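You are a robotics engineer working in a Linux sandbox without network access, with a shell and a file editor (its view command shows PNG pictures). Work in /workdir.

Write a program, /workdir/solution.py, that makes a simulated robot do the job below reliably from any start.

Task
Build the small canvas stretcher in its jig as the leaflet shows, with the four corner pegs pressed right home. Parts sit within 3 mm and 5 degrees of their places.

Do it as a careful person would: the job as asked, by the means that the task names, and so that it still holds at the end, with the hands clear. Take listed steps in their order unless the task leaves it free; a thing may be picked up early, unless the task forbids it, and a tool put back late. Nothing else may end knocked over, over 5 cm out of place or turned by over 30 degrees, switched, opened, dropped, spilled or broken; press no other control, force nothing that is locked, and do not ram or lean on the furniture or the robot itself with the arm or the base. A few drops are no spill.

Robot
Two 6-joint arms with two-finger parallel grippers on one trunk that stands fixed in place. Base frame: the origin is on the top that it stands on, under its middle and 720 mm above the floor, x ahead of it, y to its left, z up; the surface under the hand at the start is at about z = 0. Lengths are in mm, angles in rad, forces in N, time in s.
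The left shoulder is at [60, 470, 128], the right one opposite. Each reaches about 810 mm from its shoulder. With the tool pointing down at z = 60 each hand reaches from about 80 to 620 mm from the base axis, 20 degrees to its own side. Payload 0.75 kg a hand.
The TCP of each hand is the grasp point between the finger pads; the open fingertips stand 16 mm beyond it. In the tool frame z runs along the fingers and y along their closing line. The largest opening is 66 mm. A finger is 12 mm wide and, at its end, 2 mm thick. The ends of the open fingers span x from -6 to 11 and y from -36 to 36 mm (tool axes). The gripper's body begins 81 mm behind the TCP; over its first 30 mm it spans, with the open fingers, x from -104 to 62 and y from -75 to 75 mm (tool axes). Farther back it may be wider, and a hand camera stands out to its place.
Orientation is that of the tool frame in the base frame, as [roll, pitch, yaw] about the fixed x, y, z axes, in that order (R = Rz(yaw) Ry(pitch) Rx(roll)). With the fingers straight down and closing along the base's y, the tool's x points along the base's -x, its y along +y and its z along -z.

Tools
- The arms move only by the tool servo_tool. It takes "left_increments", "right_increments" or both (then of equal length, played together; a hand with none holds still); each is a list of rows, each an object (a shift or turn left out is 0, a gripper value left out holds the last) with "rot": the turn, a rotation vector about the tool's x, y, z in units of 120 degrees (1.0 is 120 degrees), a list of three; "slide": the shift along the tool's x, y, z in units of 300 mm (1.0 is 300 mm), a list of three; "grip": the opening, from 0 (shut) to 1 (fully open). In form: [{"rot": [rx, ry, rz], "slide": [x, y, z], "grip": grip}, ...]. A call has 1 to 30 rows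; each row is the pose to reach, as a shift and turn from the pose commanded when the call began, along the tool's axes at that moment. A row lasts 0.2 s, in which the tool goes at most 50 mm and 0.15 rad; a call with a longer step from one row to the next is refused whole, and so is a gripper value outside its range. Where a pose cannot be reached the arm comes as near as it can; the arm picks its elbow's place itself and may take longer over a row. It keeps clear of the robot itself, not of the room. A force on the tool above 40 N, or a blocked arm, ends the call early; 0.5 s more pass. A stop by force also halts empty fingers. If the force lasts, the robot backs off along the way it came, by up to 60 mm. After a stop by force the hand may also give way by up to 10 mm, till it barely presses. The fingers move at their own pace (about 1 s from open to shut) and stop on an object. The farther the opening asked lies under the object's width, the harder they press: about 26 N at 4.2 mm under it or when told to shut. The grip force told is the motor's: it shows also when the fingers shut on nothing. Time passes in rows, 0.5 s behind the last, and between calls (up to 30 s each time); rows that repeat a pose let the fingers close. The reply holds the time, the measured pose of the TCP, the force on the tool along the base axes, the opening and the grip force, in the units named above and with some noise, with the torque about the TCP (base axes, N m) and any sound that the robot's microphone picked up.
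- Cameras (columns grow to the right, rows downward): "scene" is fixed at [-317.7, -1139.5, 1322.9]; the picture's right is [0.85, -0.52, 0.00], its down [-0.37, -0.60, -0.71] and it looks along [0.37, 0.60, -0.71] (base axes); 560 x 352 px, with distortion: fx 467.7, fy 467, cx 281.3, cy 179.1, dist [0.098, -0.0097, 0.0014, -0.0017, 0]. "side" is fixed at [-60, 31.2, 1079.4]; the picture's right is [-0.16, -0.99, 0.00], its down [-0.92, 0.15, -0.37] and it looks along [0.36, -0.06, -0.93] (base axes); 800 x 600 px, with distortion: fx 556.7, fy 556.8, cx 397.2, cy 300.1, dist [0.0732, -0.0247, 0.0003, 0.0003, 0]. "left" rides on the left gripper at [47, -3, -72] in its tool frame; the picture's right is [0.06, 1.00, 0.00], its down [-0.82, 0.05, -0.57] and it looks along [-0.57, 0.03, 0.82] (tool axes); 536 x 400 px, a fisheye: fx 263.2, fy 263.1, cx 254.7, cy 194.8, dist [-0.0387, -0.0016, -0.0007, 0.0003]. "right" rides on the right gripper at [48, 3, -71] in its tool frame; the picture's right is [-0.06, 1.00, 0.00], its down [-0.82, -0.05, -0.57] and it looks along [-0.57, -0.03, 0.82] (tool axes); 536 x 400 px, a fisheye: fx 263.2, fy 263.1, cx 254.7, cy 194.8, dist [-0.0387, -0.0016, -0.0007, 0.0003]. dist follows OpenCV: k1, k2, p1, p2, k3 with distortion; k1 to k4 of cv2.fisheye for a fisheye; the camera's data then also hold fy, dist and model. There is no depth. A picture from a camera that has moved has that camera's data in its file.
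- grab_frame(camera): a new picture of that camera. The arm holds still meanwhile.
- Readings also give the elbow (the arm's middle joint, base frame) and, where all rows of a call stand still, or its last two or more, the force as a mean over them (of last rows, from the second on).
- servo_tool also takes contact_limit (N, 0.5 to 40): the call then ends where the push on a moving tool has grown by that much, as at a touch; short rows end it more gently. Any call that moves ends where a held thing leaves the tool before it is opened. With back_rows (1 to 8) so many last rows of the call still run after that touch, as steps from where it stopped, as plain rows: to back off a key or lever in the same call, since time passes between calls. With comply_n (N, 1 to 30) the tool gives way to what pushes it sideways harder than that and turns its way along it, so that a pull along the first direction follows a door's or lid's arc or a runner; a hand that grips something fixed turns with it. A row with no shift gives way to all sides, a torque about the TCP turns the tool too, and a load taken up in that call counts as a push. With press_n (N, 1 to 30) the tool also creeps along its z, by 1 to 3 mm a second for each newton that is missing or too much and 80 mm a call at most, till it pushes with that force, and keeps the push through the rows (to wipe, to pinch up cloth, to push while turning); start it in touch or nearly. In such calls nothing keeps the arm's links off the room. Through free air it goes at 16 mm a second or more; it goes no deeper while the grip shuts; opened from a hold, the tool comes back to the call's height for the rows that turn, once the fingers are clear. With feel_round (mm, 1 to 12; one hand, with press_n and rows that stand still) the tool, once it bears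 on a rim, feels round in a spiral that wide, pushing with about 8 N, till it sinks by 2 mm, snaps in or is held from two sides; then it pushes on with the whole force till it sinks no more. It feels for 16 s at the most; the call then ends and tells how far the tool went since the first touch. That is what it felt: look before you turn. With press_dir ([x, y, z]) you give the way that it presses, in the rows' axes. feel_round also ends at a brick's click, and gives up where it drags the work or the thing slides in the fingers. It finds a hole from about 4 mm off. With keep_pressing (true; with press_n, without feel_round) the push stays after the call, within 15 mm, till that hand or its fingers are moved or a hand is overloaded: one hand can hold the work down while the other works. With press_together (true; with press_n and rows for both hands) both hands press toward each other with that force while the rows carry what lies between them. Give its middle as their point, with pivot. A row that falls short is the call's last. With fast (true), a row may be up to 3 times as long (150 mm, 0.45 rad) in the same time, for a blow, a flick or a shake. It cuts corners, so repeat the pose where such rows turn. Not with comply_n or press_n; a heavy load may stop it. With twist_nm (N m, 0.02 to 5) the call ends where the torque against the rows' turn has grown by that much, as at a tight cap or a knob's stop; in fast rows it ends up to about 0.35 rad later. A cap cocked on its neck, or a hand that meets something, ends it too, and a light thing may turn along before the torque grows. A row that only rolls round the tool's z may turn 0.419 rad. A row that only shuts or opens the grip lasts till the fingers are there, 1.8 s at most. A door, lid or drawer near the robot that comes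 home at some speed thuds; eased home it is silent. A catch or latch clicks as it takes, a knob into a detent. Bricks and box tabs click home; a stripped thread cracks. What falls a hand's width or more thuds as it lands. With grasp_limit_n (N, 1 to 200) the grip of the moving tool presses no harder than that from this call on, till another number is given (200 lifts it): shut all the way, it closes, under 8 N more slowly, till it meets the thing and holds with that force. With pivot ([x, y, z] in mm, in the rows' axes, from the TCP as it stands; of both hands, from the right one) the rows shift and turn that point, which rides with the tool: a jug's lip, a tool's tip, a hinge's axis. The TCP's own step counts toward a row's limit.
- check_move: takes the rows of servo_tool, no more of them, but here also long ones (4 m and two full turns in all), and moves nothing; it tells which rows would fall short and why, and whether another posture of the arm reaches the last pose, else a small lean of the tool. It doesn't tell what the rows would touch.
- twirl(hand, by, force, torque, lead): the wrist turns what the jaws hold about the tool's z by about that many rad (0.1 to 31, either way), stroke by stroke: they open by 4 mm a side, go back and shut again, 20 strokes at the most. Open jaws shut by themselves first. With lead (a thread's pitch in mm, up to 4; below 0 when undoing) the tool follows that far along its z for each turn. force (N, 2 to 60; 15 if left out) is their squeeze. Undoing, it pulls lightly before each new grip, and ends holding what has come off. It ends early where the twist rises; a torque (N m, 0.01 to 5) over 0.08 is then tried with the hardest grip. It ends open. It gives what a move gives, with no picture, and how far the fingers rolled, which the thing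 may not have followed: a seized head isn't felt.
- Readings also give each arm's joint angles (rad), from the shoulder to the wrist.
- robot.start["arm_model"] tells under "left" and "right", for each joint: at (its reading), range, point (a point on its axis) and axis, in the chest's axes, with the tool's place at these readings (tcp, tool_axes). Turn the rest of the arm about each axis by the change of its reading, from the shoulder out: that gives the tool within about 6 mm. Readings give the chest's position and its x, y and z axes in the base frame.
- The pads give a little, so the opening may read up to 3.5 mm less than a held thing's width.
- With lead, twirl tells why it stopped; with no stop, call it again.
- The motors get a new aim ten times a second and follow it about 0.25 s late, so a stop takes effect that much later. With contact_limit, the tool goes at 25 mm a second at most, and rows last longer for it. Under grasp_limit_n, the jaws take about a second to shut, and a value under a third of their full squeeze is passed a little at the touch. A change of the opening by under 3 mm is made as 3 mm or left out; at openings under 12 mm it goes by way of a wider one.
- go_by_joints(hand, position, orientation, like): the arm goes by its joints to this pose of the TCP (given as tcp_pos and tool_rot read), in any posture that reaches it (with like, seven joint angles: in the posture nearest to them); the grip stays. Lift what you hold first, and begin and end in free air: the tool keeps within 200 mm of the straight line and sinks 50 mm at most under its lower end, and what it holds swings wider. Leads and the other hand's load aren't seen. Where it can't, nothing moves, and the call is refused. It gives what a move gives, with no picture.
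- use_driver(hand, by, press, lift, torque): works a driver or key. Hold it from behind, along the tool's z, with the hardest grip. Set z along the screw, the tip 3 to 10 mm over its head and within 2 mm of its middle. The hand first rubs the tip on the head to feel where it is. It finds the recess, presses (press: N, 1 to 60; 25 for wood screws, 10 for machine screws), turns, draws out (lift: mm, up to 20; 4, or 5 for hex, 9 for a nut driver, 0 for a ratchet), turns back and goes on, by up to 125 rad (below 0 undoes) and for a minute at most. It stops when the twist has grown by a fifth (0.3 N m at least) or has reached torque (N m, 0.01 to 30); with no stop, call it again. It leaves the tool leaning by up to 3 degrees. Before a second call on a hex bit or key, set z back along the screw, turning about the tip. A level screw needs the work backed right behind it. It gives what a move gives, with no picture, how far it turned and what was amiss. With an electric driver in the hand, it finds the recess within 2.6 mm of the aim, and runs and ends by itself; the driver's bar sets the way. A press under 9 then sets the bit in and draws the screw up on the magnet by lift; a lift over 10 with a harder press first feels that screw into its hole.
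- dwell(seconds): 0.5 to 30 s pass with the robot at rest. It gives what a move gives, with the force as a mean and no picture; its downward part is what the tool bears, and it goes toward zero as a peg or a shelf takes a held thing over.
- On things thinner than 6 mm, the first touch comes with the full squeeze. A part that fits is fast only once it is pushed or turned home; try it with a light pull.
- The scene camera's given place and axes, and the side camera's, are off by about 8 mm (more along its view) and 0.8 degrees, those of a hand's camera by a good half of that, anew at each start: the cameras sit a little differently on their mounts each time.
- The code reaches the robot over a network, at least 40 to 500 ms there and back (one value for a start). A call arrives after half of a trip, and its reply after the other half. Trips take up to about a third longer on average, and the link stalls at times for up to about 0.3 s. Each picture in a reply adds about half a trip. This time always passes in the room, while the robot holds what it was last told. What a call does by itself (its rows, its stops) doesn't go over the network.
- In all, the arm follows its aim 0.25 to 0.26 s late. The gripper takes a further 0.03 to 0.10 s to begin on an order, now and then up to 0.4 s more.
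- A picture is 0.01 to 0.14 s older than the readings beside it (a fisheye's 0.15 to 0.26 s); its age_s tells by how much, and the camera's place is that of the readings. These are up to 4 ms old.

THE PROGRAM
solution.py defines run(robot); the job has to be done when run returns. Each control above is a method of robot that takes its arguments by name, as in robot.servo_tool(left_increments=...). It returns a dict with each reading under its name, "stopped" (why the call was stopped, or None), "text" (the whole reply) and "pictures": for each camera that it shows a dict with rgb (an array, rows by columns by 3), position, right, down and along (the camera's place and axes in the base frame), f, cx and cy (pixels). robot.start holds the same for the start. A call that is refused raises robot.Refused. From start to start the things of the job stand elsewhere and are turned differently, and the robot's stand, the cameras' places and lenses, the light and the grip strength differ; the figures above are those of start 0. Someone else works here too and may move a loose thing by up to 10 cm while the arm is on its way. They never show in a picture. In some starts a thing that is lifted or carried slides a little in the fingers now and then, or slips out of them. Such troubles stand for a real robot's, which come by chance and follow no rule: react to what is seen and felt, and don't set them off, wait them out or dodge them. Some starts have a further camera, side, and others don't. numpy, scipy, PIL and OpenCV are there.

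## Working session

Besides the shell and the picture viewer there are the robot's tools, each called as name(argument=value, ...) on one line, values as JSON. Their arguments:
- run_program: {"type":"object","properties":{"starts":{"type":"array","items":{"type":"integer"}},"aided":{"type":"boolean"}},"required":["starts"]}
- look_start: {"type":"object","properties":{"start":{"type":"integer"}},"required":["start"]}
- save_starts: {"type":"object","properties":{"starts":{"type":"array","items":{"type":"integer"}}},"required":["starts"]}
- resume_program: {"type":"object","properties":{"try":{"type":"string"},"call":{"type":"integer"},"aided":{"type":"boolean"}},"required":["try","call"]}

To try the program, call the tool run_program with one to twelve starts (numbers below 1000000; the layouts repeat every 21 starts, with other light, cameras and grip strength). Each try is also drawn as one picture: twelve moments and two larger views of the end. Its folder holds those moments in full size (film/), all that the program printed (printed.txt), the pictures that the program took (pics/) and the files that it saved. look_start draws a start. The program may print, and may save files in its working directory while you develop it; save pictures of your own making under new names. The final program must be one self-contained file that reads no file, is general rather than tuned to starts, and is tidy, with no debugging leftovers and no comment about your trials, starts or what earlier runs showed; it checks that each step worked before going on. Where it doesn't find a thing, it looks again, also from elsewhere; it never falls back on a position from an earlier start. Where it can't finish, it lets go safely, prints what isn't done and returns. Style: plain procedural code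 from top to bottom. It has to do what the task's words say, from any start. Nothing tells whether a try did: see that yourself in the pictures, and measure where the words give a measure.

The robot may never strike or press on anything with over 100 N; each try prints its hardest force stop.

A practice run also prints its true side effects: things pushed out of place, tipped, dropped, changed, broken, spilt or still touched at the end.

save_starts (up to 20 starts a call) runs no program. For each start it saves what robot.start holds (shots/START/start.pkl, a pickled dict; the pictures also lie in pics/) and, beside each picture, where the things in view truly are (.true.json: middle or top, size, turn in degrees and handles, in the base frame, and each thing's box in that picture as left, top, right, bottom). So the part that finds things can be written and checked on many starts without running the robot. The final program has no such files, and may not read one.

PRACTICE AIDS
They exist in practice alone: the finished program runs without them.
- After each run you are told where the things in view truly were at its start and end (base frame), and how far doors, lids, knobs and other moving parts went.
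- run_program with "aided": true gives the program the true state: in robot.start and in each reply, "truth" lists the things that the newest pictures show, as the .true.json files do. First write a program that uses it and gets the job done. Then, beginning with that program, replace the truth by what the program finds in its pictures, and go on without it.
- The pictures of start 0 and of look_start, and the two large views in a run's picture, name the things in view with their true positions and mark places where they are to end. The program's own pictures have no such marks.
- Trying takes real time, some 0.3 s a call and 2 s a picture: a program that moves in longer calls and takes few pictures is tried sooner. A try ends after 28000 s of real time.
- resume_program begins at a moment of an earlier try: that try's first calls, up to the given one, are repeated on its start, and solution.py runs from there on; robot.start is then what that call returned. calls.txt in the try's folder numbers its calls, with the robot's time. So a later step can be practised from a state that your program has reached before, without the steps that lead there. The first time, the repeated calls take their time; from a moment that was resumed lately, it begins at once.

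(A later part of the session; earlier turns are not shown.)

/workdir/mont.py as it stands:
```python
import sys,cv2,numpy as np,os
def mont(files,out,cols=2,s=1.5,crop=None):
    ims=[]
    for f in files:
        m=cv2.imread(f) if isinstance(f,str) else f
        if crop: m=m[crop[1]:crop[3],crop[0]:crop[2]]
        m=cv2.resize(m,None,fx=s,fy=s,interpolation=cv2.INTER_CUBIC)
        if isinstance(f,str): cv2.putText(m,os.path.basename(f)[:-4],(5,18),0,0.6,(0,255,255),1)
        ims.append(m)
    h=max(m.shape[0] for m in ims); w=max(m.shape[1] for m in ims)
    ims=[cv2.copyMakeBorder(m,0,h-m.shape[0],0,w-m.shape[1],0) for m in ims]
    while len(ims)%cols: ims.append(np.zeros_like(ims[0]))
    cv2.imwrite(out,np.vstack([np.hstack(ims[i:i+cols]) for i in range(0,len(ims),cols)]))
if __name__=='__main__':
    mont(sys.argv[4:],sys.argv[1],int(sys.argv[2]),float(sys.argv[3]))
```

run_program(starts=[105,106,107,108,109,110,111,112,113,114,115,116])

```text
start 105: the program ran to its end; ended at 1609 s after 741 calls; force stops 0; side effects: none; picture: runs/042_start105/film.png
truly, at the start (base frame, mm): long stretcher bar middle [310.0, 165.0, 17.0], turned 2.0 degrees; short stretcher bar middle [366.0, 280.0, 17.0], turned -1.0 degrees; long stretcher bar middle [314.0, 225.0, 17.0], turned 3.0 degrees; short stretcher bar middle [324.0, -264.0, 17.0], turned 7.0 degrees; cross bar middle [346.0, 344.0, 9.0], turned 177.0 degrees; small mitred brace middle [83.0, -262.0, 6.0], turned 141.0 degrees; small mitred brace middle [230.0, -424.0, 6.0], turned 112.0 degrees; small mitred brace middle [299.0, -389.0, 6.0], turned -89.0 degrees; small mitred brace middle [363.0, -403.0, 6.0], turned 91.0 degrees; corner peg middle [487.0, -279.0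, 5.0], turned -119.0 degrees; corner peg middle [604.0, -276.0, 5.0], turned 166.0 degrees; corner peg middle [549.0, -361.0, 5.0], turned 164.0 degrees; corner peg middle [540.0, -427.0, 5.0], turned 55.0 degrees; green paint pot middle [323.0, 491.0, 28.0], turned -90.0 degrees; oil bottle middle [403.0, 563.0, 37.0], turned -90.0 degrees; red paint pot middle [323.0, 563.0, 28.0], turned -90.0 degrees
truly, at the end (base frame, mm): long stretcher bar middle [433.0, -50.0, 29.0], turned 90.0 degrees; short stretcher bar middle [328.0, 85.0, 29.0], turned 180.0 degrees; long stretcher bar middle [223.0, -50.0, 29.0], turned -90.0 degrees; short stretcher bar middle [328.0, -185.0, 29.0], turned 180.0 degrees; cross bar middle [328.0, -50.0, 21.0], turned 0.0 degrees; small mitred brace middle [403.0, -155.0, 36.0], turned -135.0 degrees; small mitred brace middle [403.0, 54.0, 36.0], turned -45.0 degrees; small mitred brace middle [253.0, 55.0, 36.0], turned 45.0 degrees; small mitred brace middle [253.0, -155.0, 36.0], turned 135.0 degrees; corner peg middle [433.0, 85.0, 30.0], turned -75.0 degrees; corner peg middle [433.0, -185.0, 30.0], turned -141.0 degrees; corner peg middle [223.0, 85.0, 30.0], turned -137.0 degrees; corner peg middle [223.0, -185.0, 30.0], turned -174.0 degrees; green paint pot middle [323.0, 491.0, 28.0], turned -90.0 degrees; orange paint pot middle [243.0, 491.0, 28.0], turned -90.0 degrees; red paint pot middle [323.0, 563.0, 28.0], turned -90.0 degrees
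The stretcher is built.

start 106: the program ran to its end; ended at 1756 s after 874 calls; force stops 0; side effects: none; picture: runs/042_start106/film.png
truly, at the start (base frame, mm): long stretcher bar middle [306.0, 221.0, 17.0], turned -2.0 degrees; short stretcher bar middle [425.0, 319.0, 17.0], turned 1.0 degrees; long stretcher bar middle [328.0, 273.0, 17.0], turned 0.0 degrees; short stretcher bar middle [142.0, -204.0, 17.0], turned 173.0 degrees; cross bar middle [393.0, 415.0, 9.0], turned 157.0 degrees; small mitred brace middle [48.0, -313.0, 6.0], turned 180.0 degrees; small mitred brace middle [184.0, -353.0, 6.0], turned 68.0 degrees; small mitred brace middle [293.0, -367.0, 6.0], turned -99.0 degrees; small mitred brace middle [621.0, -319.0, 6.0], turned -125.0 degrees; corner peg middle [490.0, -250.0, 5.0], turned 98.0 degrees; corner peg middle [496.0, -292.0, 5.0], turned 124.0 degrees; corner peg middle [364.0, -303.0, 5.0], turned -22.0 degrees; corner peg middle [516.0, -398.0, 5.0], turned 98.0 degrees; green paint pot middle [323.0, 541.0, 28.0], turned -90.0 degrees; oil bottle middle [403.0, 613.0, 37.0], turned -90.0 degrees; peg block middle [411.0, -296.0, 9.0], turned -101.0 degrees
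truly, at the end (base frame, mm): long stretcher bar middle [223.0, 0.0, 29.0], turned -90.0 degrees; short stretcher bar middle [328.0, 135.0, 29.0], turned 180.0 degrees; long stretcher bar middle [433.0, 0.0, 29.0], turned -90.0 degrees; short stretcher bar middle [328.0, -135.0, 29.0], turned 0.0 degrees; cross bar middle [328.0, 0.0, 21.0], turned 0.0 degrees; small mitred brace middle [403.0, 104.0, 36.0], turned -45.0 degrees; small mitred brace middle [403.0, -105.0, 36.0], turned -135.0 degrees; small mitred brace middle [254.0, -105.0, 36.0], turned 135.0 degrees; small mitred brace middle [254.0, 105.0, 36.0], turned 45.0 degrees; corner peg middle [223.0, -135.0, 30.0], turned 155.0 degrees; corner peg middle [433.0, 135.0, 30.0], turned 16.0 degrees; corner peg middle [433.0, -135.0, 30.0], turned 38.0 degrees; corner peg middle [223.0, 135.0, 30.0], turned -73.0 degrees; green paint pot middle [323.0, 541.0, 28.0], turned -90.0 degrees; orange paint pot middle [243.0, 541.0, 28.0], turned -90.0 degrees; red paint pot middle [323.0, 613.0, 28.0], turned -90.0 degrees
Setback: a corner peg is not where it was
The stretcher is built.

start 107: the program ran to its end; ended at 1426 s after 787 calls; force stops 0; side effects: none; picture: runs/042_start107/film.png
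truly, at the start (base frame, mm): long stretcher bar middle [311.0, 205.0, 17.0], turned 3.0 degrees; short stretcher bar middle [346.0, 356.0, 17.0], turned -5.0 degrees; long stretcher bar middle [354.0, 269.0, 17.0], turned -4.0 degrees; short stretcher bar middle [351.0, -217.0, 17.0], turned 6.0 degrees; cross bar middle [377.0, 476.0, 9.0], turned -1.0 degrees; small mitred brace middle [97.0, -104.0, 6.0], turned -161.0 degrees; small mitred brace middle [224.0, -434.0, 6.0], turned -111.0 degrees; small mitred brace middle [327.0, -341.0, 6.0], turned -76.0 degrees; small mitred brace middle [93.0, -312.0, 6.0], turned 156.0 degrees; corner peg middle [511.0, -250.0, 5.0], turned 127.0 degrees; corner peg middle [383.0, -316.0, 5.0], turned 175.0 degrees; corner peg middle [641.0, -279.0, 5.0], turned 167.0 degrees; corner peg middle [515.0, -299.0, 5.0], turned 85.0 degrees; green paint pot middle [323.0, 541.0, 28.0], turned -90.0 degrees; oil bottle middle [403.0, 613.0, 37.0], turned -90.0 degrees; peg block middle [433.0, -335.0, 9.0], turned -90.0 degrees
truly, at the end (base frame, mm): long stretcher bar middle [433.0, 0.0, 29.0], turned 90.0 degrees; short stretcher bar middle [328.0, 134.0, 29.0], turned 180.0 degrees; long stretcher bar middle [223.0, 0.0, 29.0], turned -90.0 degrees; short stretcher bar middle [328.0, -135.0, 29.0], turned -180.0 degrees; cross bar middle [329.0, 0.0, 21.0], turned -180.0 degrees; small mitred brace middle [404.0, -105.0, 36.0], turned -135.0 degrees; small mitred brace middle [253.0, 104.0, 36.0], turned 45.0 degrees; small mitred brace middle [253.0, -105.0, 36.0], turned 135.0 degrees; small mitred brace middle [403.0, 104.0, 36.0], turned -45.0 degrees; corner peg middle [223.0, 135.0, 30.0], turned -47.0 degrees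; corner peg middle [433.0, 135.0, 30.0], turned -93.0 degrees; corner peg middle [223.0, -135.0, 30.0], turned 135.0 degrees; corner peg middle [433.0, -135.0, 30.0], turned 115.0 degrees; green paint pot middle [323.0, 541.0, 28.0], turned -90.0 degrees; orange paint pot middle [243.0, 541.0, 28.0], turned -90.0 degrees; red paint pot middle [323.0, 613.0, 28.0], turned -90.0 degrees
Setback: the cross bar is not seen in the fingers
The stretcher is built.

start 108: the program ran to its end; ended at 1880 s after 813 calls; force stops 0; side effects: none; picture: runs/042_start108/film.png
truly, at the start (base frame, mm): long stretcher bar middle [323.0, 213.0, 17.0], turned -4.0 degrees; short stretcher bar middle [240.0, 360.0, 17.0], turned 0.0 degrees; long stretcher bar middle [367.0, 284.0, 17.0], turned 1.0 degrees; short stretcher bar middle [137.0, -48.0, 17.0], turned -79.0 degrees; cross bar middle [252.0, 426.0, 9.0], turned 9.0 degrees; small mitred brace middle [432.0, -467.0, 6.0], turned -159.0 degrees; small mitred brace middle [132.0, -257.0, 6.0], turned 117.0 degrees; small mitred brace middle [290.0, -283.0, 6.0], turned -96.0 degrees; small mitred brace middle [362.0, -311.0, 6.0], turned 91.0 degrees; corner peg middle [459.0, -213.0, 5.0], turned -165.0 degrees; corner peg middle [502.0, -296.0, 5.0], turned 16.0 degrees; corner peg middle [524.0, -351.0, 5.0], turned 76.0 degrees; corner peg middle [418.0, -393.0, 24.0], turned -6.0 degrees; leaflet middle [593.0, -19.0, 133.0], turned -90.0 degrees; peg block middle [424.0, -334.0, 9.0], turned -96.0 degrees
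truly, at the end (base frame, mm): long stretcher bar middle [433.0, 0.0, 29.0], turned -90.0 degrees; short stretcher bar middle [328.0, 135.0, 29.0], turned 180.0 degrees; long stretcher bar middle [223.0, 0.0, 29.0], turned -90.0 degrees; short stretcher bar middle [328.0, -135.0, 29.0], turned 0.0 degrees; cross bar middle [328.0, 0.0, 21.0], turned 180.0 degrees; small mitred brace middle [403.0, -105.0, 36.0], turned -135.0 degrees; small mitred brace middle [254.0, -105.0, 36.0], turned 135.0 degrees; small mitred brace middle [253.0, 105.0, 36.0], turned 45.0 degrees; small mitred brace middle [404.0, 105.0, 36.0], turned -45.0 degrees; corner peg middle [223.0, -135.0, 30.0], turned 92.0 degrees; corner peg middle [433.0, 135.0, 30.0], turned -93.0 degrees; corner peg middle [223.0, 135.0, 30.0], turned -29.0 degrees; corner peg middle [433.0, -135.0, 30.0], turned 6.0 degrees; green paint pot middle [323.0, 541.0, 28.0], turned -90.0 degrees; orange paint pot middle [243.0, 541.0, 28.0], turned -90.0 degrees; red paint pot middle [323.0, 613.0, 28.0], turned -90.0 degrees
Setback: stopped in row 8 (left hand): the held thing left the tool; the commanded pose is now the measured one
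The stretcher is built.

start 109: the program ran to its end; ended at 1235 s after 682 calls; force stops 0; side effects: none; picture: runs/042_start109/film.png
truly, at the start (base frame, mm): long stretcher bar middle [371.0, 215.0, 17.0], turned 1.0 degrees; short stretcher bar middle [383.0, 348.0, 17.0], turned 5.0 degrees; long stretcher bar middle [352.0, 281.0, 17.0], turned -2.0 degrees; short stretcher bar middle [328.0, -212.0, 17.0], turned 0.0 degrees; cross bar middle [367.0, 443.0, 9.0], turned 169.0 degrees; small mitred brace middle [123.0, -247.0, 6.0], turned -132.0 degrees; small mitred brace middle [211.0, -351.0, 6.0], turned 91.0 degrees; small mitred brace middle [287.0, -337.0, 6.0], turned -68.0 degrees; small mitred brace middle [368.0, -334.0, 6.0], turned 90.0 degrees; corner peg middle [397.0, -180.0, 5.0], turned -116.0 degrees; corner peg middle [427.0, -314.0, 24.0], turned -6.0 degrees; corner peg middle [423.0, -354.0, 24.0], turned -6.0 degrees; corner peg middle [354.0, -456.0, 5.0], turned -139.0 degrees; peg block middle [425.0, -334.0, 9.0], turned -96.0 degrees; leaflet middle [600.0, -32.0, 133.0], turned -90.0 degrees
truly, at the end (base frame, mm): long stretcher bar middle [433.0, 0.0, 29.0], turned -90.0 degrees; short stretcher bar middle [328.0, 135.0, 29.0], turned 180.0 degrees; long stretcher bar middle [223.0, 0.0, 29.0], turned -90.0 degrees; short stretcher bar middle [328.0, -135.0, 29.0], turned 180.0 degrees; cross bar middle [328.0, 0.0, 21.0], turned 0.0 degrees; small mitred brace middle [403.0, -105.0, 36.0], turned -135.0 degrees; small mitred brace middle [403.0, 104.0, 36.0], turned -45.0 degrees; small mitred brace middle [253.0, 105.0, 36.0], turned 45.0 degrees; small mitred brace middle [253.0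, -105.0, 36.0], turned 135.0 degrees; corner peg middle [433.0, 135.0, 30.0], turned -126.0 degrees; corner peg middle [223.0, -135.0, 30.0], turned 27.0 degrees; corner peg middle [433.0, -135.0, 30.0], turned 6.0 degrees; corner peg middle [223.0, 135.0, 30.0], turned -112.0 degrees; green paint pot middle [323.0, 541.0, 28.0], turned -90.0 degrees; orange paint pot middle [243.0, 541.0, 28.0], turned -90.0 degrees; red paint pot middle [323.0, 613.0, 28.0], turned -90.0 degrees
Setback: the brace is not seen in the fingers
The stretcher is built.

start 110: the program ran to its end; ended at 1867 s after 1027 calls; force stops 0; side effects: none; picture: runs/042_start110/film.png
truly, at the start (base frame, mm): long stretcher bar middle [312.0, 212.0, 17.0], turned 0.0 degrees; short stretcher bar middle [363.0, 333.0, 17.0], turned -6.0 degrees; long stretcher bar middle [288.0, 271.0, 17.0], turned 1.0 degrees; short stretcher bar middle [327.0, -222.0, 17.0], turned 0.0 degrees; cross bar middle [248.0, 404.0, 9.0], turned -177.0 degrees; small mitred brace middle [120.0, -336.0, 6.0], turned -177.0 degrees; small mitred brace middle [236.0, -431.0, 6.0], turned -97.0 degrees; small mitred brace middle [339.0, -337.0, 6.0], turned -102.0 degrees; small mitred brace middle [90.0, -230.0, 6.0], turned -110.0 degrees; corner peg middle [502.0, -307.0, 5.0], turned 127.0 degrees; corner peg middle [559.0, -267.0, 5.0], turned -164.0 degrees; corner peg middle [410.0, -397.0, 24.0], turned 4.0 degrees; corner peg middle [506.0, -473.0, 5.0], turned 66.0 degrees; peg block middle [409.0, -377.0, 9.0], turned -86.0 degrees; leaflet middle [596.0, 0.0, 133.0], turned -90.0 degrees
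truly, at the end (base frame, mm): long stretcher bar middle [433.0, 0.0, 29.0], turned -90.0 degrees; short stretcher bar middle [328.0, 135.0, 29.0], turned 180.0 degrees; long stretcher bar middle [223.0, 0.0, 29.0], turned -90.0 degrees; short stretcher bar middle [328.0, -135.0, 29.0], turned 180.0 degrees; cross bar middle [328.0, 0.0, 21.0], turned 0.0 degrees; small mitred brace middle [403.0, -106.0, 36.0], turned -135.0 degrees; small mitred brace middle [254.0, 105.0, 36.0], turned 45.0 degrees; small mitred brace middle [253.0, -105.0, 36.0], turned 135.0 degrees; small mitred brace middle [403.0, 104.0, 36.0], turned -45.0 degrees; corner peg middle [433.0, 135.0, 30.0], turned -31.0 degrees; corner peg middle [223.0, 135.0, 30.0], turned -157.0 degrees; corner peg middle [433.0, -135.0, 30.0], turned 31.0 degrees; corner peg middle [223.0, -135.0, 30.0], turned 137.0 degrees; green paint pot middle [323.0, 541.0, 28.0], turned -90.0 degrees; orange paint pot middle [243.0, 541.0, 28.0], turned -90.0 degrees; red paint pot middle [323.0, 613.0, 28.0], turned -90.0 degrees
Setback: a corner peg is not where it was
Setback: the brace is not seen in the fingers
Setback: the brace is not seen in the fingers
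Setback: the brace is not seen in the fingers
Setback: a brace was not found
Setback: a brace was not found
The stretcher is built.

start 111: the program ran to its end; ended at 1411 s after 763 calls; force stops 0; side effects: none; picture: runs/042_start111/film.png
truly, at the start (base frame, mm): long stretcher bar middle [334.0, 209.0, 17.0], turned -1.0 degrees; short stretcher bar middle [390.0, 347.0, 17.0], turned -1.0 degrees; long stretcher bar middle [242.0, 261.0, 17.0], turned 2.0 degrees; short stretcher bar middle [330.0, -223.0, 17.0], turned 0.0 degrees; cross bar middle [412.0, 434.0, 9.0], turned -161.0 degrees; small mitred brace middle [103.0, -266.0, 6.0], turned -29.0 degrees; small mitred brace middle [284.0, -339.0, 6.0], turned 113.0 degrees; small mitred brace middle [503.0, -465.0, 6.0], turned 162.0 degrees; small mitred brace middle [371.0, -349.0, 6.0], turned 88.0 degrees; corner peg middle [520.0, -309.0, 5.0], turned -167.0 degrees; corner peg middle [425.0, -314.0, 24.0], turned 5.0 degrees; corner peg middle [429.0, -354.0, 24.0], turned 5.0 degrees; corner peg middle [583.0, -271.0, 5.0], turned -157.0 degrees; green paint pot middle [323.0, 541.0, 28.0], turned -90.0 degrees; oil bottle middle [403.0, 613.0, 37.0], turned -90.0 degrees; red paint pot middle [323.0, 613.0, 28.0], turned -90.0 degrees
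truly, at the end (base frame, mm): long stretcher bar middle [223.0, 0.0, 29.0], turned -90.0 degrees; short stretcher bar middle [328.0, 135.0, 29.0], turned 180.0 degrees; long stretcher bar middle [433.0, 0.0, 29.0], turned 90.0 degrees; short stretcher bar middle [328.0, -135.0, 29.0], turned 180.0 degrees; cross bar middle [328.0, 0.0, 21.0], turned 0.0 degrees; small mitred brace middle [253.0, 105.0, 36.0], turned 45.0 degrees; small mitred brace middle [404.0, 105.0, 36.0], turned -45.0 degrees; small mitred brace middle [403.0, -105.0, 36.0], turned -135.0 degrees; small mitred brace middle [253.0, -104.0, 36.0], turned 135.0 degrees; corner peg middle [433.0, 135.0, 30.0], turned -99.0 degrees; corner peg middle [433.0, -135.0, 30.0], turned 32.0 degrees; corner peg middle [223.0, -135.0, 30.0], turned 51.0 degrees; corner peg middle [223.0, 135.0, 30.0], turned 176.0 degrees; green paint pot middle [323.0, 541.0, 28.0], turned -90.0 degrees; orange paint pot middle [243.0, 541.0, 28.0], turned -90.0 degrees; red paint pot middle [323.0, 613.0, 28.0], turned -90.0 degrees
Setback: a brace is not where it was
The stretcher is built.

start 112: the program ran to its end; ended at 1750 s after 920 calls; force stops 0; side effects: none; picture: runs/042_start112/film.png
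truly, at the start (base frame, mm): long stretcher bar middle [285.0, 218.0, 17.0], turned 1.0 degrees; short stretcher bar middle [303.0, 473.0, 17.0], turned 3.0 degrees; long stretcher bar middle [305.0, 278.0, 17.0], turned 2.0 degrees; short stretcher bar middle [348.0, -208.0, 17.0], turned 4.0 degrees; cross bar middle [432.0, 357.0, 9.0], turned -168.0 degrees; small mitred brace middle [66.0, -160.0, 6.0], turned -115.0 degrees; small mitred brace middle [253.0, -376.0, 6.0], turned 97.0 degrees; small mitred brace middle [315.0, -363.0, 6.0], turned -90.0 degrees; small mitred brace middle [364.0, -334.0, 6.0], turned 94.0 degrees; corner peg middle [471.0, -280.0, 5.0], turned -11.0 degrees; corner peg middle [587.0, -271.0, 5.0], turned 86.0 degrees; corner peg middle [404.0, -342.0, 5.0], turned 170.0 degrees; corner peg middle [531.0, -420.0, 5.0], turned 141.0 degrees; green paint pot middle [323.0, 541.0, 28.0], turned -90.0 degrees; oil bottle middle [403.0, 613.0, 37.0], turned -90.0 degrees; red paint pot middle [323.0, 613.0, 28.0], turned -90.0 degrees
truly, at the end (base frame, mm): long stretcher bar middle [433.0, 0.0, 29.0], turned -90.0 degrees; short stretcher bar middle [328.0, 135.0, 29.0], turned 0.0 degrees; long stretcher bar middle [223.0, 0.0, 29.0], turned -90.0 degrees; short stretcher bar middle [328.0, -135.0, 29.0], turned 180.0 degrees; cross bar middle [328.0, 0.0, 21.0], turned 0.0 degrees; small mitred brace middle [403.0, -105.0, 36.0], turned -135.0 degrees; small mitred brace middle [403.0, 104.0, 36.0], turned -45.0 degrees; small mitred brace middle [253.0, 105.0, 36.0], turned 45.0 degrees; small mitred brace middle [254.0, -105.0, 36.0], turned 135.0 degrees; corner peg middle [433.0, -135.0, 30.0], turned 119.0 degrees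; corner peg middle [223.0, 135.0, 30.0], turned -117.0 degrees; corner peg middle [223.0, -135.0, 30.0], turned -24.0 degrees; corner peg middle [433.0, 135.0, 30.0], turned -116.0 degrees; green paint pot middle [323.0, 541.0, 28.0], turned -90.0 degrees; orange paint pot middle [243.0, 541.0, 28.0], turned -90.0 degrees; red paint pot middle [323.0, 613.0, 28.0], turned -90.0 degrees
Setback: a short bar is not where it was
Setback: the short bar has shifted too far in the fingers
Setback: no way was found to take a short bar
Setback: no way was found to take a short bar
Setback: no way was found to take a short bar
The stretcher is built.

start 113: the program ran to its end; ended at 1970 s after 975 calls; force stops 0; side effects: none; picture: runs/042_start113/film.png
truly, at the start (base frame, mm): long stretcher bar middle [114.0, -59.0, 17.0], turned 105.0 degrees; short stretcher bar middle [497.0, 353.0, 17.0], turned -175.0 degrees; long stretcher bar middle [315.0, 264.0, 17.0], turned -4.0 degrees; short stretcher bar middle [350.0, -215.0, 17.0], turned 0.0 degrees; cross bar middle [262.0, 440.0, 9.0], turned 2.0 degrees; small mitred brace middle [449.0, -482.0, 6.0], turned -30.0 degrees; small mitred brace middle [248.0, -330.0, 6.0], turned 82.0 degrees; small mitred brace middle [331.0, -377.0, 6.0], turned -81.0 degrees; small mitred brace middle [57.0, -304.0, 6.0], turned 59.0 degrees; corner peg middle [446.0, -179.0, 5.0], turned -90.0 degrees; corner peg middle [480.0, -282.0, 5.0], turned 3.0 degrees; corner peg middle [573.0, -309.0, 5.0], turned -54.0 degrees; corner peg middle [606.0, -360.0, 5.0], turned -115.0 degrees; green paint pot middle [323.0, 541.0, 28.0], turned -90.0 degrees; oil bottle middle [403.0, 613.0, 37.0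], turned -90.0 degrees; red paint pot middle [323.0, 613.0, 28.0], turned -90.0 degrees
truly, at the end (base frame, mm): long stretcher bar middle [433.0, 0.0, 29.0], turned 90.0 degrees; short stretcher bar middle [328.0, 135.0, 29.0], turned 0.0 degrees; long stretcher bar middle [223.0, 0.0, 29.0], turned -90.0 degrees; short stretcher bar middle [328.0, -135.0, 29.0], turned 180.0 degrees; cross bar middle [328.0, 0.0, 21.0], turned -180.0 degrees; small mitred brace middle [253.0, -104.0, 36.0], turned 135.0 degrees; small mitred brace middle [253.0, 105.0, 36.0], turned 45.0 degrees; small mitred brace middle [403.0, -105.0, 36.0], turned -135.0 degrees; small mitred brace middle [403.0, 105.0, 36.0], turned -45.0 degrees; corner peg middle [223.0, 135.0, 30.0], turned -59.0 degrees; corner peg middle [223.0, -135.0, 30.0], turned 58.0 degrees; corner peg middle [433.0, 135.0, 30.0], turned -56.0 degrees; corner peg middle [433.0, -135.0, 30.0], turned 99.0 degrees; green paint pot middle [323.0, 541.0, 28.0], turned -90.0 degrees; orange paint pot middle [243.0, 541.0, 28.0], turned -90.0 degrees; red paint pot middle [323.0, 613.0, 28.0], turned -90.0 degrees
Setback: the cross bar is not seen in the fingers
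Setback: a corner peg is not where it was
Setback: a corner peg is not where it was
The stretcher is built.

start 114: the program ran to its end; ended at 1472 s after 715 calls; force stops 0; side effects: none; picture: runs/042_start114/film.png
truly, at the start (base frame, mm): long stretcher bar middle [270.0, 222.0, 17.0], turned -1.0 degrees; short stretcher bar middle [278.0, 334.0, 17.0], turned 0.0 degrees; long stretcher bar middle [268.0, 280.0, 17.0], turned -3.0 degrees; short stretcher bar middle [310.0, -200.0, 17.0], turned -180.0 degrees; cross bar middle [250.0, 394.0, 9.0], turned 179.0 degrees; small mitred brace middle [45.0, -168.0, 6.0], turned -71.0 degrees; small mitred brace middle [195.0, -343.0, 6.0], turned 80.0 degrees; small mitred brace middle [13.0, -312.0, 6.0], turned -34.0 degrees; small mitred brace middle [467.0, -466.0, 6.0], turned 7.0 degrees; corner peg middle [531.0, -287.0, 5.0], turned -126.0 degrees; corner peg middle [351.0, -251.0, 5.0], turned -100.0 degrees; corner peg middle [296.0, -333.0, 24.0], turned 16.0 degrees; corner peg middle [401.0, -377.0, 5.0], turned -51.0 degrees; green paint pot middle [273.0, 541.0, 28.0], turned -90.0 degrees; oil bottle middle [353.0, 613.0, 37.0], turned -90.0 degrees; red paint pot middle [273.0, 613.0, 28.0], turned -90.0 degrees
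truly, at the end (base frame, mm): long stretcher bar middle [383.0, 0.0, 29.0], turned -90.0 degrees; short stretcher bar middle [278.0, 135.0, 29.0], turned 180.0 degrees; long stretcher bar middle [173.0, 0.0, 29.0], turned -90.0 degrees; short stretcher bar middle [278.0, -135.0, 29.0], turned 0.0 degrees; cross bar middle [278.0, 0.0, 21.0], turned 0.0 degrees; small mitred brace middle [353.0, -105.0, 36.0], turned -135.0 degrees; small mitred brace middle [353.0, 105.0, 36.0], turned -45.0 degrees; small mitred brace middle [203.0, 106.0, 36.0], turned 45.0 degrees; small mitred brace middle [203.0, -105.0, 36.0], turned 135.0 degrees; corner peg middle [383.0, 135.0, 30.0], turned -72.0 degrees; corner peg middle [173.0, 135.0, 30.0], turned -39.0 degrees; corner peg middle [173.0, -135.0, 30.0], turned 68.0 degrees; corner peg middle [383.0, -135.0, 30.0], turned -35.0 degrees; green paint pot middle [273.0, 541.0, 28.0], turned -90.0 degrees; oil bottle middle [353.0, 613.0, 37.0], turned -90.0 degrees; red paint pot middle [273.0, 613.0, 28.0], turned -90.0 degrees
The stretcher is built.

start 115: the program ran to its end; ended at 1526 s after 819 calls; force stops 0; side effects: none; picture: runs/042_start115/film.png
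truly, at the start (base frame, mm): long stretcher bar middle [337.0, 214.0, 17.0], turned 3.0 degrees; short stretcher bar middle [253.0, 367.0, 17.0], turned 12.0 degrees; long stretcher bar middle [236.0, 269.0, 17.0], turned -1.0 degrees; short stretcher bar middle [337.0, -210.0, 17.0], turned 2.0 degrees; cross bar middle [448.0, 462.0, 9.0], turned -175.0 degrees; small mitred brace middle [33.0, -252.0, 6.0], turned -147.0 degrees; small mitred brace middle [188.0, -340.0, 6.0], turned 97.0 degrees; small mitred brace middle [301.0, -344.0, 6.0], turned -86.0 degrees; small mitred brace middle [359.0, -332.0, 6.0], turned 88.0 degrees; corner peg middle [441.0, -283.0, 24.0], turned -2.0 degrees; corner peg middle [504.0, -330.0, 5.0], turned -20.0 degrees; corner peg middle [304.0, -489.0, 5.0], turned -20.0 degrees; corner peg middle [496.0, -419.0, 5.0], turned 131.0 degrees; green paint pot middle [323.0, 541.0, 28.0], turned -90.0 degrees; oil bottle middle [403.0, 613.0, 37.0], turned -90.0 degrees; peg block middle [440.0, -343.0, 9.0], turned -92.0 degrees
truly, at the end (base frame, mm): long stretcher bar middle [433.0, 0.0, 29.0], turned -90.0 degrees; short stretcher bar middle [328.0, 135.0, 29.0], turned 180.0 degrees; long stretcher bar middle [223.0, 0.0, 29.0], turned -90.0 degrees; short stretcher bar middle [328.0, -135.0, 29.0], turned 180.0 degrees; cross bar middle [329.0, 0.0, 21.0], turned 0.0 degrees; small mitred brace middle [403.0, -105.0, 36.0], turned -135.0 degrees; small mitred brace middle [403.0, 104.0, 36.0], turned -45.0 degrees; small mitred brace middle [253.0, 106.0, 36.0], turned 45.0 degrees; small mitred brace middle [253.0, -104.0, 36.0], turned 135.0 degrees; corner peg middle [223.0, -135.0, 30.0], turned 51.0 degrees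; corner peg middle [433.0, 135.0, 30.0], turned -31.0 degrees; corner peg middle [223.0, 135.0, 30.0], turned -157.0 degrees; corner peg middle [433.0, -135.0, 30.0], turned -41.0 degrees; green paint pot middle [323.0, 541.0, 28.0], turned -90.0 degrees; orange paint pot middle [243.0, 541.0, 28.0], turned -90.0 degrees; red paint pot middle [323.0, 613.0, 28.0], turned -90.0 degrees
Setback: a short bar is not where it was
Setback: a short bar is not where it was
The stretcher is built.

start 116: the program ran to its end; ended at 1561 s after 718 calls; force stops 0; side effects: none; picture: runs/042_start116/film.png
truly, at the start (base frame, mm): long stretcher bar middle [320.0, 216.0, 17.0], turned -5.0 degrees; short stretcher bar middle [328.0, 334.0, 17.0], turned 0.0 degrees; long stretcher bar middle [316.0, 284.0, 17.0], turned 2.0 degrees; short stretcher bar middle [323.0, -213.0, 17.0], turned 2.0 degrees; cross bar middle [408.0, 412.0, 9.0], turned -166.0 degrees; small mitred brace middle [62.0, -270.0, 6.0], turned 144.0 degrees; small mitred brace middle [231.0, -350.0, 6.0], turned 111.0 degrees; small mitred brace middle [510.0, -342.0, 6.0], turned -118.0 degrees; small mitred brace middle [321.0, -397.0, 6.0], turned 102.0 degrees; corner peg middle [324.0, -268.0, 5.0], turned -73.0 degrees; corner peg middle [403.0, -314.0, 24.0], turned 4.0 degrees; corner peg middle [381.0, -443.0, 5.0], turned -52.0 degrees; corner peg middle [453.0, -453.0, 5.0], turned 73.0 degrees; peg block middle [405.0, -333.0, 9.0], turned -86.0 degrees; leaflet middle [600.0, -22.0, 133.0], turned -91.0 degrees
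truly, at the end (base frame, mm): long stretcher bar middle [223.0, 0.0, 29.0], turned -90.0 degrees; short stretcher bar middle [328.0, 134.0, 29.0], turned 180.0 degrees; long stretcher bar middle [433.0, 0.0, 29.0], turned -90.0 degrees; short stretcher bar middle [328.0, -135.0, 29.0], turned 180.0 degrees; cross bar middle [328.0, 0.0, 21.0], turned 0.0 degrees; small mitred brace middle [403.0, 104.0, 36.0], turned -45.0 degrees; small mitred brace middle [253.0, 105.0, 36.0], turned 45.0 degrees; small mitred brace middle [403.0, -106.0, 36.0], turned -135.0 degrees; small mitred brace middle [253.0, -105.0, 36.0], turned 135.0 degrees; corner peg middle [433.0, 135.0, 30.0], turned -27.0 degrees; corner peg middle [433.0, -135.0, 30.0], turned 31.0 degrees; corner peg middle [223.0, 135.0, 30.0], turned -62.0 degrees; corner peg middle [223.0, -135.0, 30.0], turned -68.0 degrees; green paint pot middle [323.0, 541.0, 28.0], turned -90.0 degrees; orange paint pot middle [243.0, 541.0, 28.0], turned -90.0 degrees; red paint pot middle [323.0, 613.0, 28.0], turned -90.0 degrees
The stretcher is built.
```

```bash
cd /workdir; for s in 110 112; do echo == $s; grep -n -E -B3 "SETBACK" runs/042_start$s/log.txt | grep -v -E "SAG|standing" | cut -c1-210; done
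```

```text
== 110
215-399 690 observe peg pe:42/0.86/0.75 ji:103/0.99/0.94 lo:48/0.62/0.65 lo:38/0.97/1.00 cam [ 1.27 -0.81 -0.82 -0.08  0.19  0.02] thing [-0.66  1.75 -1.04 -0.06 -0.11  0.19] #67
216-400 693 set down [ 3.67  4.56  7.5  -0.82 -2.57  1.06] [ 0.2 -0.4 19. ]
217-406 701 observe peg pe:44/0.14/0.54 ji:261/0.94/0.82 cr:95/0.64/0.65 sh:82/0.68/0.84 lo:238/0.83/0.73 lo:43/0.81/0.74 sh:46/0.72/0.96 cam [ 1.35  0.56 -0.61  0.13  0.15  0.08] thing [-0.88  3.84 -0.01 -0.  
218:406 701 SETBACK a corner peg is not where it was
--
446-769 1405 observe brace br:136/0.43/0.73 ji:185/0.91/0.99 sh:63/0.98/0.94 cam [-0.18  0.28 -0.26 -0.18  0.08  0.14] thing [-0.76  0.02  0.35  0.05  0.52  0.01] #137
447-769 1405 LOAD SEARCH 0.45 0.45 [-0.14  0.06  0.28  0.1   0.34  0.15]
448-769 1405 observe brace br:136/0.42/0.71 ji:185/0.91/0.99 sh:63/0.98/0.94 cam [-0.18  0.28 -0.26 -0.18  0.08  0.14] thing [-0.65  0.01  0.13  0.08  0.26 -0.14] #138
449:769 1405 SETBACK the brace is not seen in the fingers
--
468-810 1478 observe brace br:119/0.57/0.60 ji:83/0.77/0.83 cr:168/0.99/1.00 lo:37/0.73/1.00 sh:39/0.74/0.41 cam [ 0.15 -0.19 -0.31 -0.01  0.01 -0.04] thing [-0.19 -0.22  0.55 -0.06 -0.73 -0.06] #146
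469-810 1478 LOAD SEARCH 0.57 0.57 [-0.48 -0.04  0.39 -0.08 -0.74 -0.12]
470-810 1478 observe brace br:119/0.57/0.60 ji:83/0.77/0.83 cr:168/0.99/1.00 lo:38/0.71/1.00 sh:39/0.74/0.41 cam [ 0.16 -0.2  -0.3  -0.01  0.01 -0.04] thing [ 0.31 -0.22  0.17 -0.07 -0.03  0.05] #147
471:810 1478 SETBACK the brace is not seen in the fingers
--
473-818 1490 observe brace br:120/0.56/0.58 ji:84/0.88/0.90 cr:169/0.99/1.00 lo:47/0.68/0.75 sh:40/0.95/0.88 cam [ 0.24 -0.71  0.01  0.1   0.03 -0.06] thing [ 0.63 -0.32 -0.6  -0.15 -0.04  0.06] #148
474-818 1490 LOAD SEARCH 0.55 0.55 [-0.07  0.01 -0.09 -0.14  0.07 -0.03]
475-818 1490 observe brace br:119/0.55/0.57 ji:84/0.88/0.90 cr:169/0.99/1.00 lo:47/0.68/0.75 sh:40/0.95/0.88 cam [ 0.24 -0.71  0.01  0.1   0.03 -0.06] thing [ 0.7  -0.34 -0.51 -0.1  -0.1   0.07] #149
476:818 1490 SETBACK the brace is not seen in the fingers
--
516-867 1587 in? [-1.33 -0.    0.47 -0.64 -0.44 -0.23]
517-873 1595 observe brace br:45/1.00/1.00 ji:178/0.95/0.95 cr:162/0.91/0.89 lo:46/1.00/1.00 lo:115/0.98/0.96 sh:70/1.00/1.00 cam [ 0.2  -0.71  0.24  0.12 -0.03  0.03] thing [0.6  0.   0.54 0.04 0.18 0.15] #166
518-873 1595 seated? [-0.73  0.    1.01 -0.6  -0.26 -0.08]
519:873 1595 SETBACK a brace was not found
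--
527-912 1652 brace -0.04 [570. 218.   0.] 0.09
529-912 1652 stock [] -> []
530:912 1652 SETBACK a brace was not found
== 112
108-179 322 MOVE short left [303.32 473.4   -0.01] [327.72 134.67  12.  ] True 0 0 1.86
110-183 328 observe short sh:204/0.38/0.07 cam [ 0.37 -0.06  0.08  0.02  0.23 -0.14] thing [ 0.05 -5.61  0.    0.   -0.   -2.34] #33
111:183 328 SETBACK a short bar is not where it was
--
126-242 416 LOAD SEARCH 0.25 0.72 [  6.26   0.04   2.86   0.15 -47.46  -0.02]
127-242 416 observe short sh:115/0.97/1.00 cam [0. 0. 0. 0. 0. 0.] thing [0.21 0.01 0.04 0.02 0.   0.  ] #37
128-246 429 observe short sh:158/0.77/0.89 ji:136/0.77/0.86 sh:56/0.93/1.00 lo:263/0.92/0.92 cam [ 0.8  -0.63  0.56  0.05 -0.46  0.02] thing [-0.05 -0.05 -0.48 -0.47  0.42  0.22] #38
129:246 429 SETBACK the short bar has shifted too far in the fingers
130:250 436 SETBACK no way was found to take a short bar
131:253 439 SETBACK no way was found to take a short bar
132:256 443 SETBACK no way was found to take a short bar
```

```bash
cd /workdir; for s in 109 113 115; do echo == $s; grep -n -E -B2 "SETBACK| stock " runs/042_start$s/log.txt | grep -v -E "SAG|standing" | cut -c1-210; done
```

```text
== 109
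430-648 1174 LOAD SEARCH 0.53 0.53 [-0.39  0.2   0.34 -0.24  0.15 -0.11]
431-648 1174 observe brace br:131/0.55/0.75 ji:125/0.85/1.00 sh:72/0.92/0.85 br:40/1.00/1.00 pe:22/0.82/0.60 cam [-0.42  0.83  0.56 -0.23 -0.19  0.05] thing [ 1.33 -0.68  0.46 -0.24  0.12 -0.08] #139
432:648 1174 SETBACK the brace is not seen in the fingers
== 113
31-106 171 cross 0.43 [256. 437.  -0.] 1.00
33:106 171 stock [] -> [('cross', ([256., 437.,  -0.]))]
--
149-268 504 LOAD SEARCH 0.34 0.34 [ 0.   -0.01  0.83  0.02 -0.05  0.16]
150-268 504 observe cross cr:123/0.90/0.15 cam [0. 0. 0. 0. 0. 0.] thing [-0.   -0.    0.02  0.    0.01  0.  ] #45
151:268 504 SETBACK the cross bar is not seen in the fingers
--
231-388 773 observe peg pe:60/0.03/0.11 ji:81/1.00/1.00 cam [ 0.84 -0.23 -0.07  0.1   0.06  0.16] thing [-0.    0.53 -0.01 -0.29 -0.   -0.  ] #71
232-388 773 match 0.05542204 1.00 [ 0.    2.65 -1.07 -4.    0.   -0.  ]
233:388 773 SETBACK a corner peg is not where it was
--
236-433 838 peg 1.00 [ 480. -300.    5.] 1.0
237:433 838 stock [('peg', ([ 571., -307.,    5.]))] -> [('peg', ([ 480., -300.,    5.]))]
--
240-439 866 observe peg pe:50/0.14/0.13 bl:242/0.94/1.00 pe:44/0.73/1.00 cam [-0.55 -0.46 -0.03 -0.1   0.06 -0.14] thing [-0.   -8.35 -0.28 -3.1   0.    0.  ] #72
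241-439 866 match 0.32410923 0.39 [ -0.    -4.69 -12.33  24.    -0.    -0.  ]
242:439 866 SETBACK a corner peg is not where it was
--
245-485 934 peg 0.84 [ 455. -278.    5.] 1.0
246:485 934 stock [('peg', ([ 478., -280.,    5.]))] -> [('peg', ([ 455., -278.,    5.]))]
== 115
116-191 338 observe short sh:215/0.38/0.18 ji:241/0.92/1.00 br:163/1.00/1.00 lo:29/0.86/1.00 cam [-0.08 -0.11 -1.06  0.12  0.14 -0.01] thing [19.69  1.71  0.03  0.   -0.05 -0.2 ] #36
117:191 338 SETBACK a short bar is not where it was
118-236 395 short 0.75 [ 344. -208.   -0.] 0.64
120:236 395 stock [('short', ([ 342., -210.,    0.]))] -> [('short', ([ 344., -208.,   -0.]))]
--
123-242 406 observe short sh:200/0.64/0.13 ji:280/0.93/0.94 lo:55/0.84/0.86 br:97/0.88/0.76 lo:26/0.15/1.00 cam [ 0.33 -0.49 -0.97  0.09 -0.08  0.01] thing [-2.02 -0.08 -0.07  0.   -0.01 -0.06] #37
124:242 406 SETBACK a short bar is not where it was
--
126-289 477 short 1.00 [ 251. -210.   -0.] 0.99
128:289 477 stock [('short', ([ 344., -208.,   -0.]))] -> [('short', ([ 251., -210.,   -0.]))]
```

```bash
cd /workdir; python3 mont.py w/m.png 2 0.9 runs/042_start110/v137.jpg runs/042_start110/v146.jpg runs/042_start109/v139.jpg runs/042_start113/v045.jpg; sed -n '440,560p' runs/042_start110/log.txt | grep -v -E "SAG|standing|line up|observe|wiggle|poke|LOAD S" | cut -c1-170
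```

```text
760 1386 closed [ 0.1  -0.41 -0.2 ] [-1.2  0.1  0.3] 23.00
760 1386 WAY OUT [11.31 11.31  0.  ]
764 1394 lifted [ 0.4  1.4 -1. ] 23.00
769 1405 SETBACK the brace is not seen in the fingers
774 1413 MOVE brace right [ 256.81 -277.19  138.91] [ 540.   -359.66    0.  ] False 41 42 3.00
785 1439 set down [-1.29  1.09 -0.11  0.22  0.83  0.33] [-2.1 -0.2  4. ]
793 1447 MOVE brace right [ 538.43 -359.03    0.01] [ 396.36 -104.33   30.  ] True 0 0 0.87
800 1459 near [-0.51  0.16 24.24]
801 1462 at grasp [0.53 0.66 1.42] [ 0.6 -0.5 -0.5]
803 1464 closed [1.03 0.48 0.02] [-2.  -0.4  2.2] 23.00
805 1469 lifted [ 2.8  0.7 -1. ] 23.00
810 1478 SETBACK the brace is not seen in the fingers
815 1487 MOVE brace right [ 397.11 -103.58  175.91] [ 396.36 -104.33   30.  ] True 1 0 2.38
818 1490 SETBACK the brace is not seen in the fingers
823 1499 MOVE brace right [ 396.93 -104.22  179.76] [ 260.   -319.66    0.  ] False 0 0 3.01
833 1524 set down [-3.01 -1.97  0.16 -1.04  1.59 -0.05] [-3.3 -3.  17.5]
841 1532 MOVE brace right [ 256.82 -321.      0.05] [ 396.36 -104.33   30.  ] True 10 10 1.29
848 1544 near [ 0.72  0.54 23.32]
849 1547 at grasp [ 0.3   0.8  -0.17] [-0.4  0.3 -2.1]
850 1548 closed [-0.02  1.19 -0.08] [ 0.4 -1.1  0. ] 23.00
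852 1553 lifted [-1.2 -1.2  0.2] 23.00
867 1587 in? [-1.33 -0.    0.47 -0.64 -0.44 -0.23]
873 1595 seated? [-0.73  0.    1.01 -0.6  -0.26 -0.08]
873 1595 SETBACK a brace was not found
912 1652 brace 0.29 [190. 457.  -0.] 0.48
912 1652 brace -0.01 [190. 457.  -0.] 0.48
912 1652 brace 0.02 [474. 455.  -0.] 0.52
912 1652 brace -0.03 [194. 450.  -0.] 0.18
912 1652 brace 0.02 [ 117. -205.   -0.] 0.16
912 1652 brace -0.02 [448. 455.  -0.] 0.52
912 1652 brace -0.03 [190. 437.   0.] 0.25
912 1652 brace -0.04 [570. 218.   0.] 0.09
912 1652 stock [] -> []
912 1652 SETBACK a brace was not found
950 1727 brace 0.50 [  83. -228.    0.] 1.00
950 1727 stock [] -> [('brace', ([  83., -228.,    0.]))]
954 1738 MOVE brace left [  83.1  -227.75    0.01] [380.   280.34   0.  ] False 42 42 4.39
962 1755 near [ 0.79 -0.66 27.38]
963 1758 at grasp [1.54 0.08 0.92] [-1.   3.9 -0.2]
965 1761 closed [ 1.3  -0.77  1.41] [ 0.2 -1.2  2. ] 23.00
967 1765 lifted [ 0.2 -4.1  0.3] 23.00
978 1786 set down [-2.13  0.76  0.64 -0.05  1.59 -0.  ] [-3.6  1.   5.8]
986 1794 MOVE brace left [377.97 280.7   -0.05] [395.45 105.66  30.  ] True 0 0 0.86
993 1806 near [-0.48 -0.26 23.55]
994 1809 at grasp [ 0.89 -0.33 -0.73] [ 1.4 -0.2 -0.6]
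995 1811 closed [ 0.58 -0.03 -0.62] [ 2.2 -0.3 -0.2] 23.00
997 1815 lifted [-2.7  2.2 -1.3] 23.00
```

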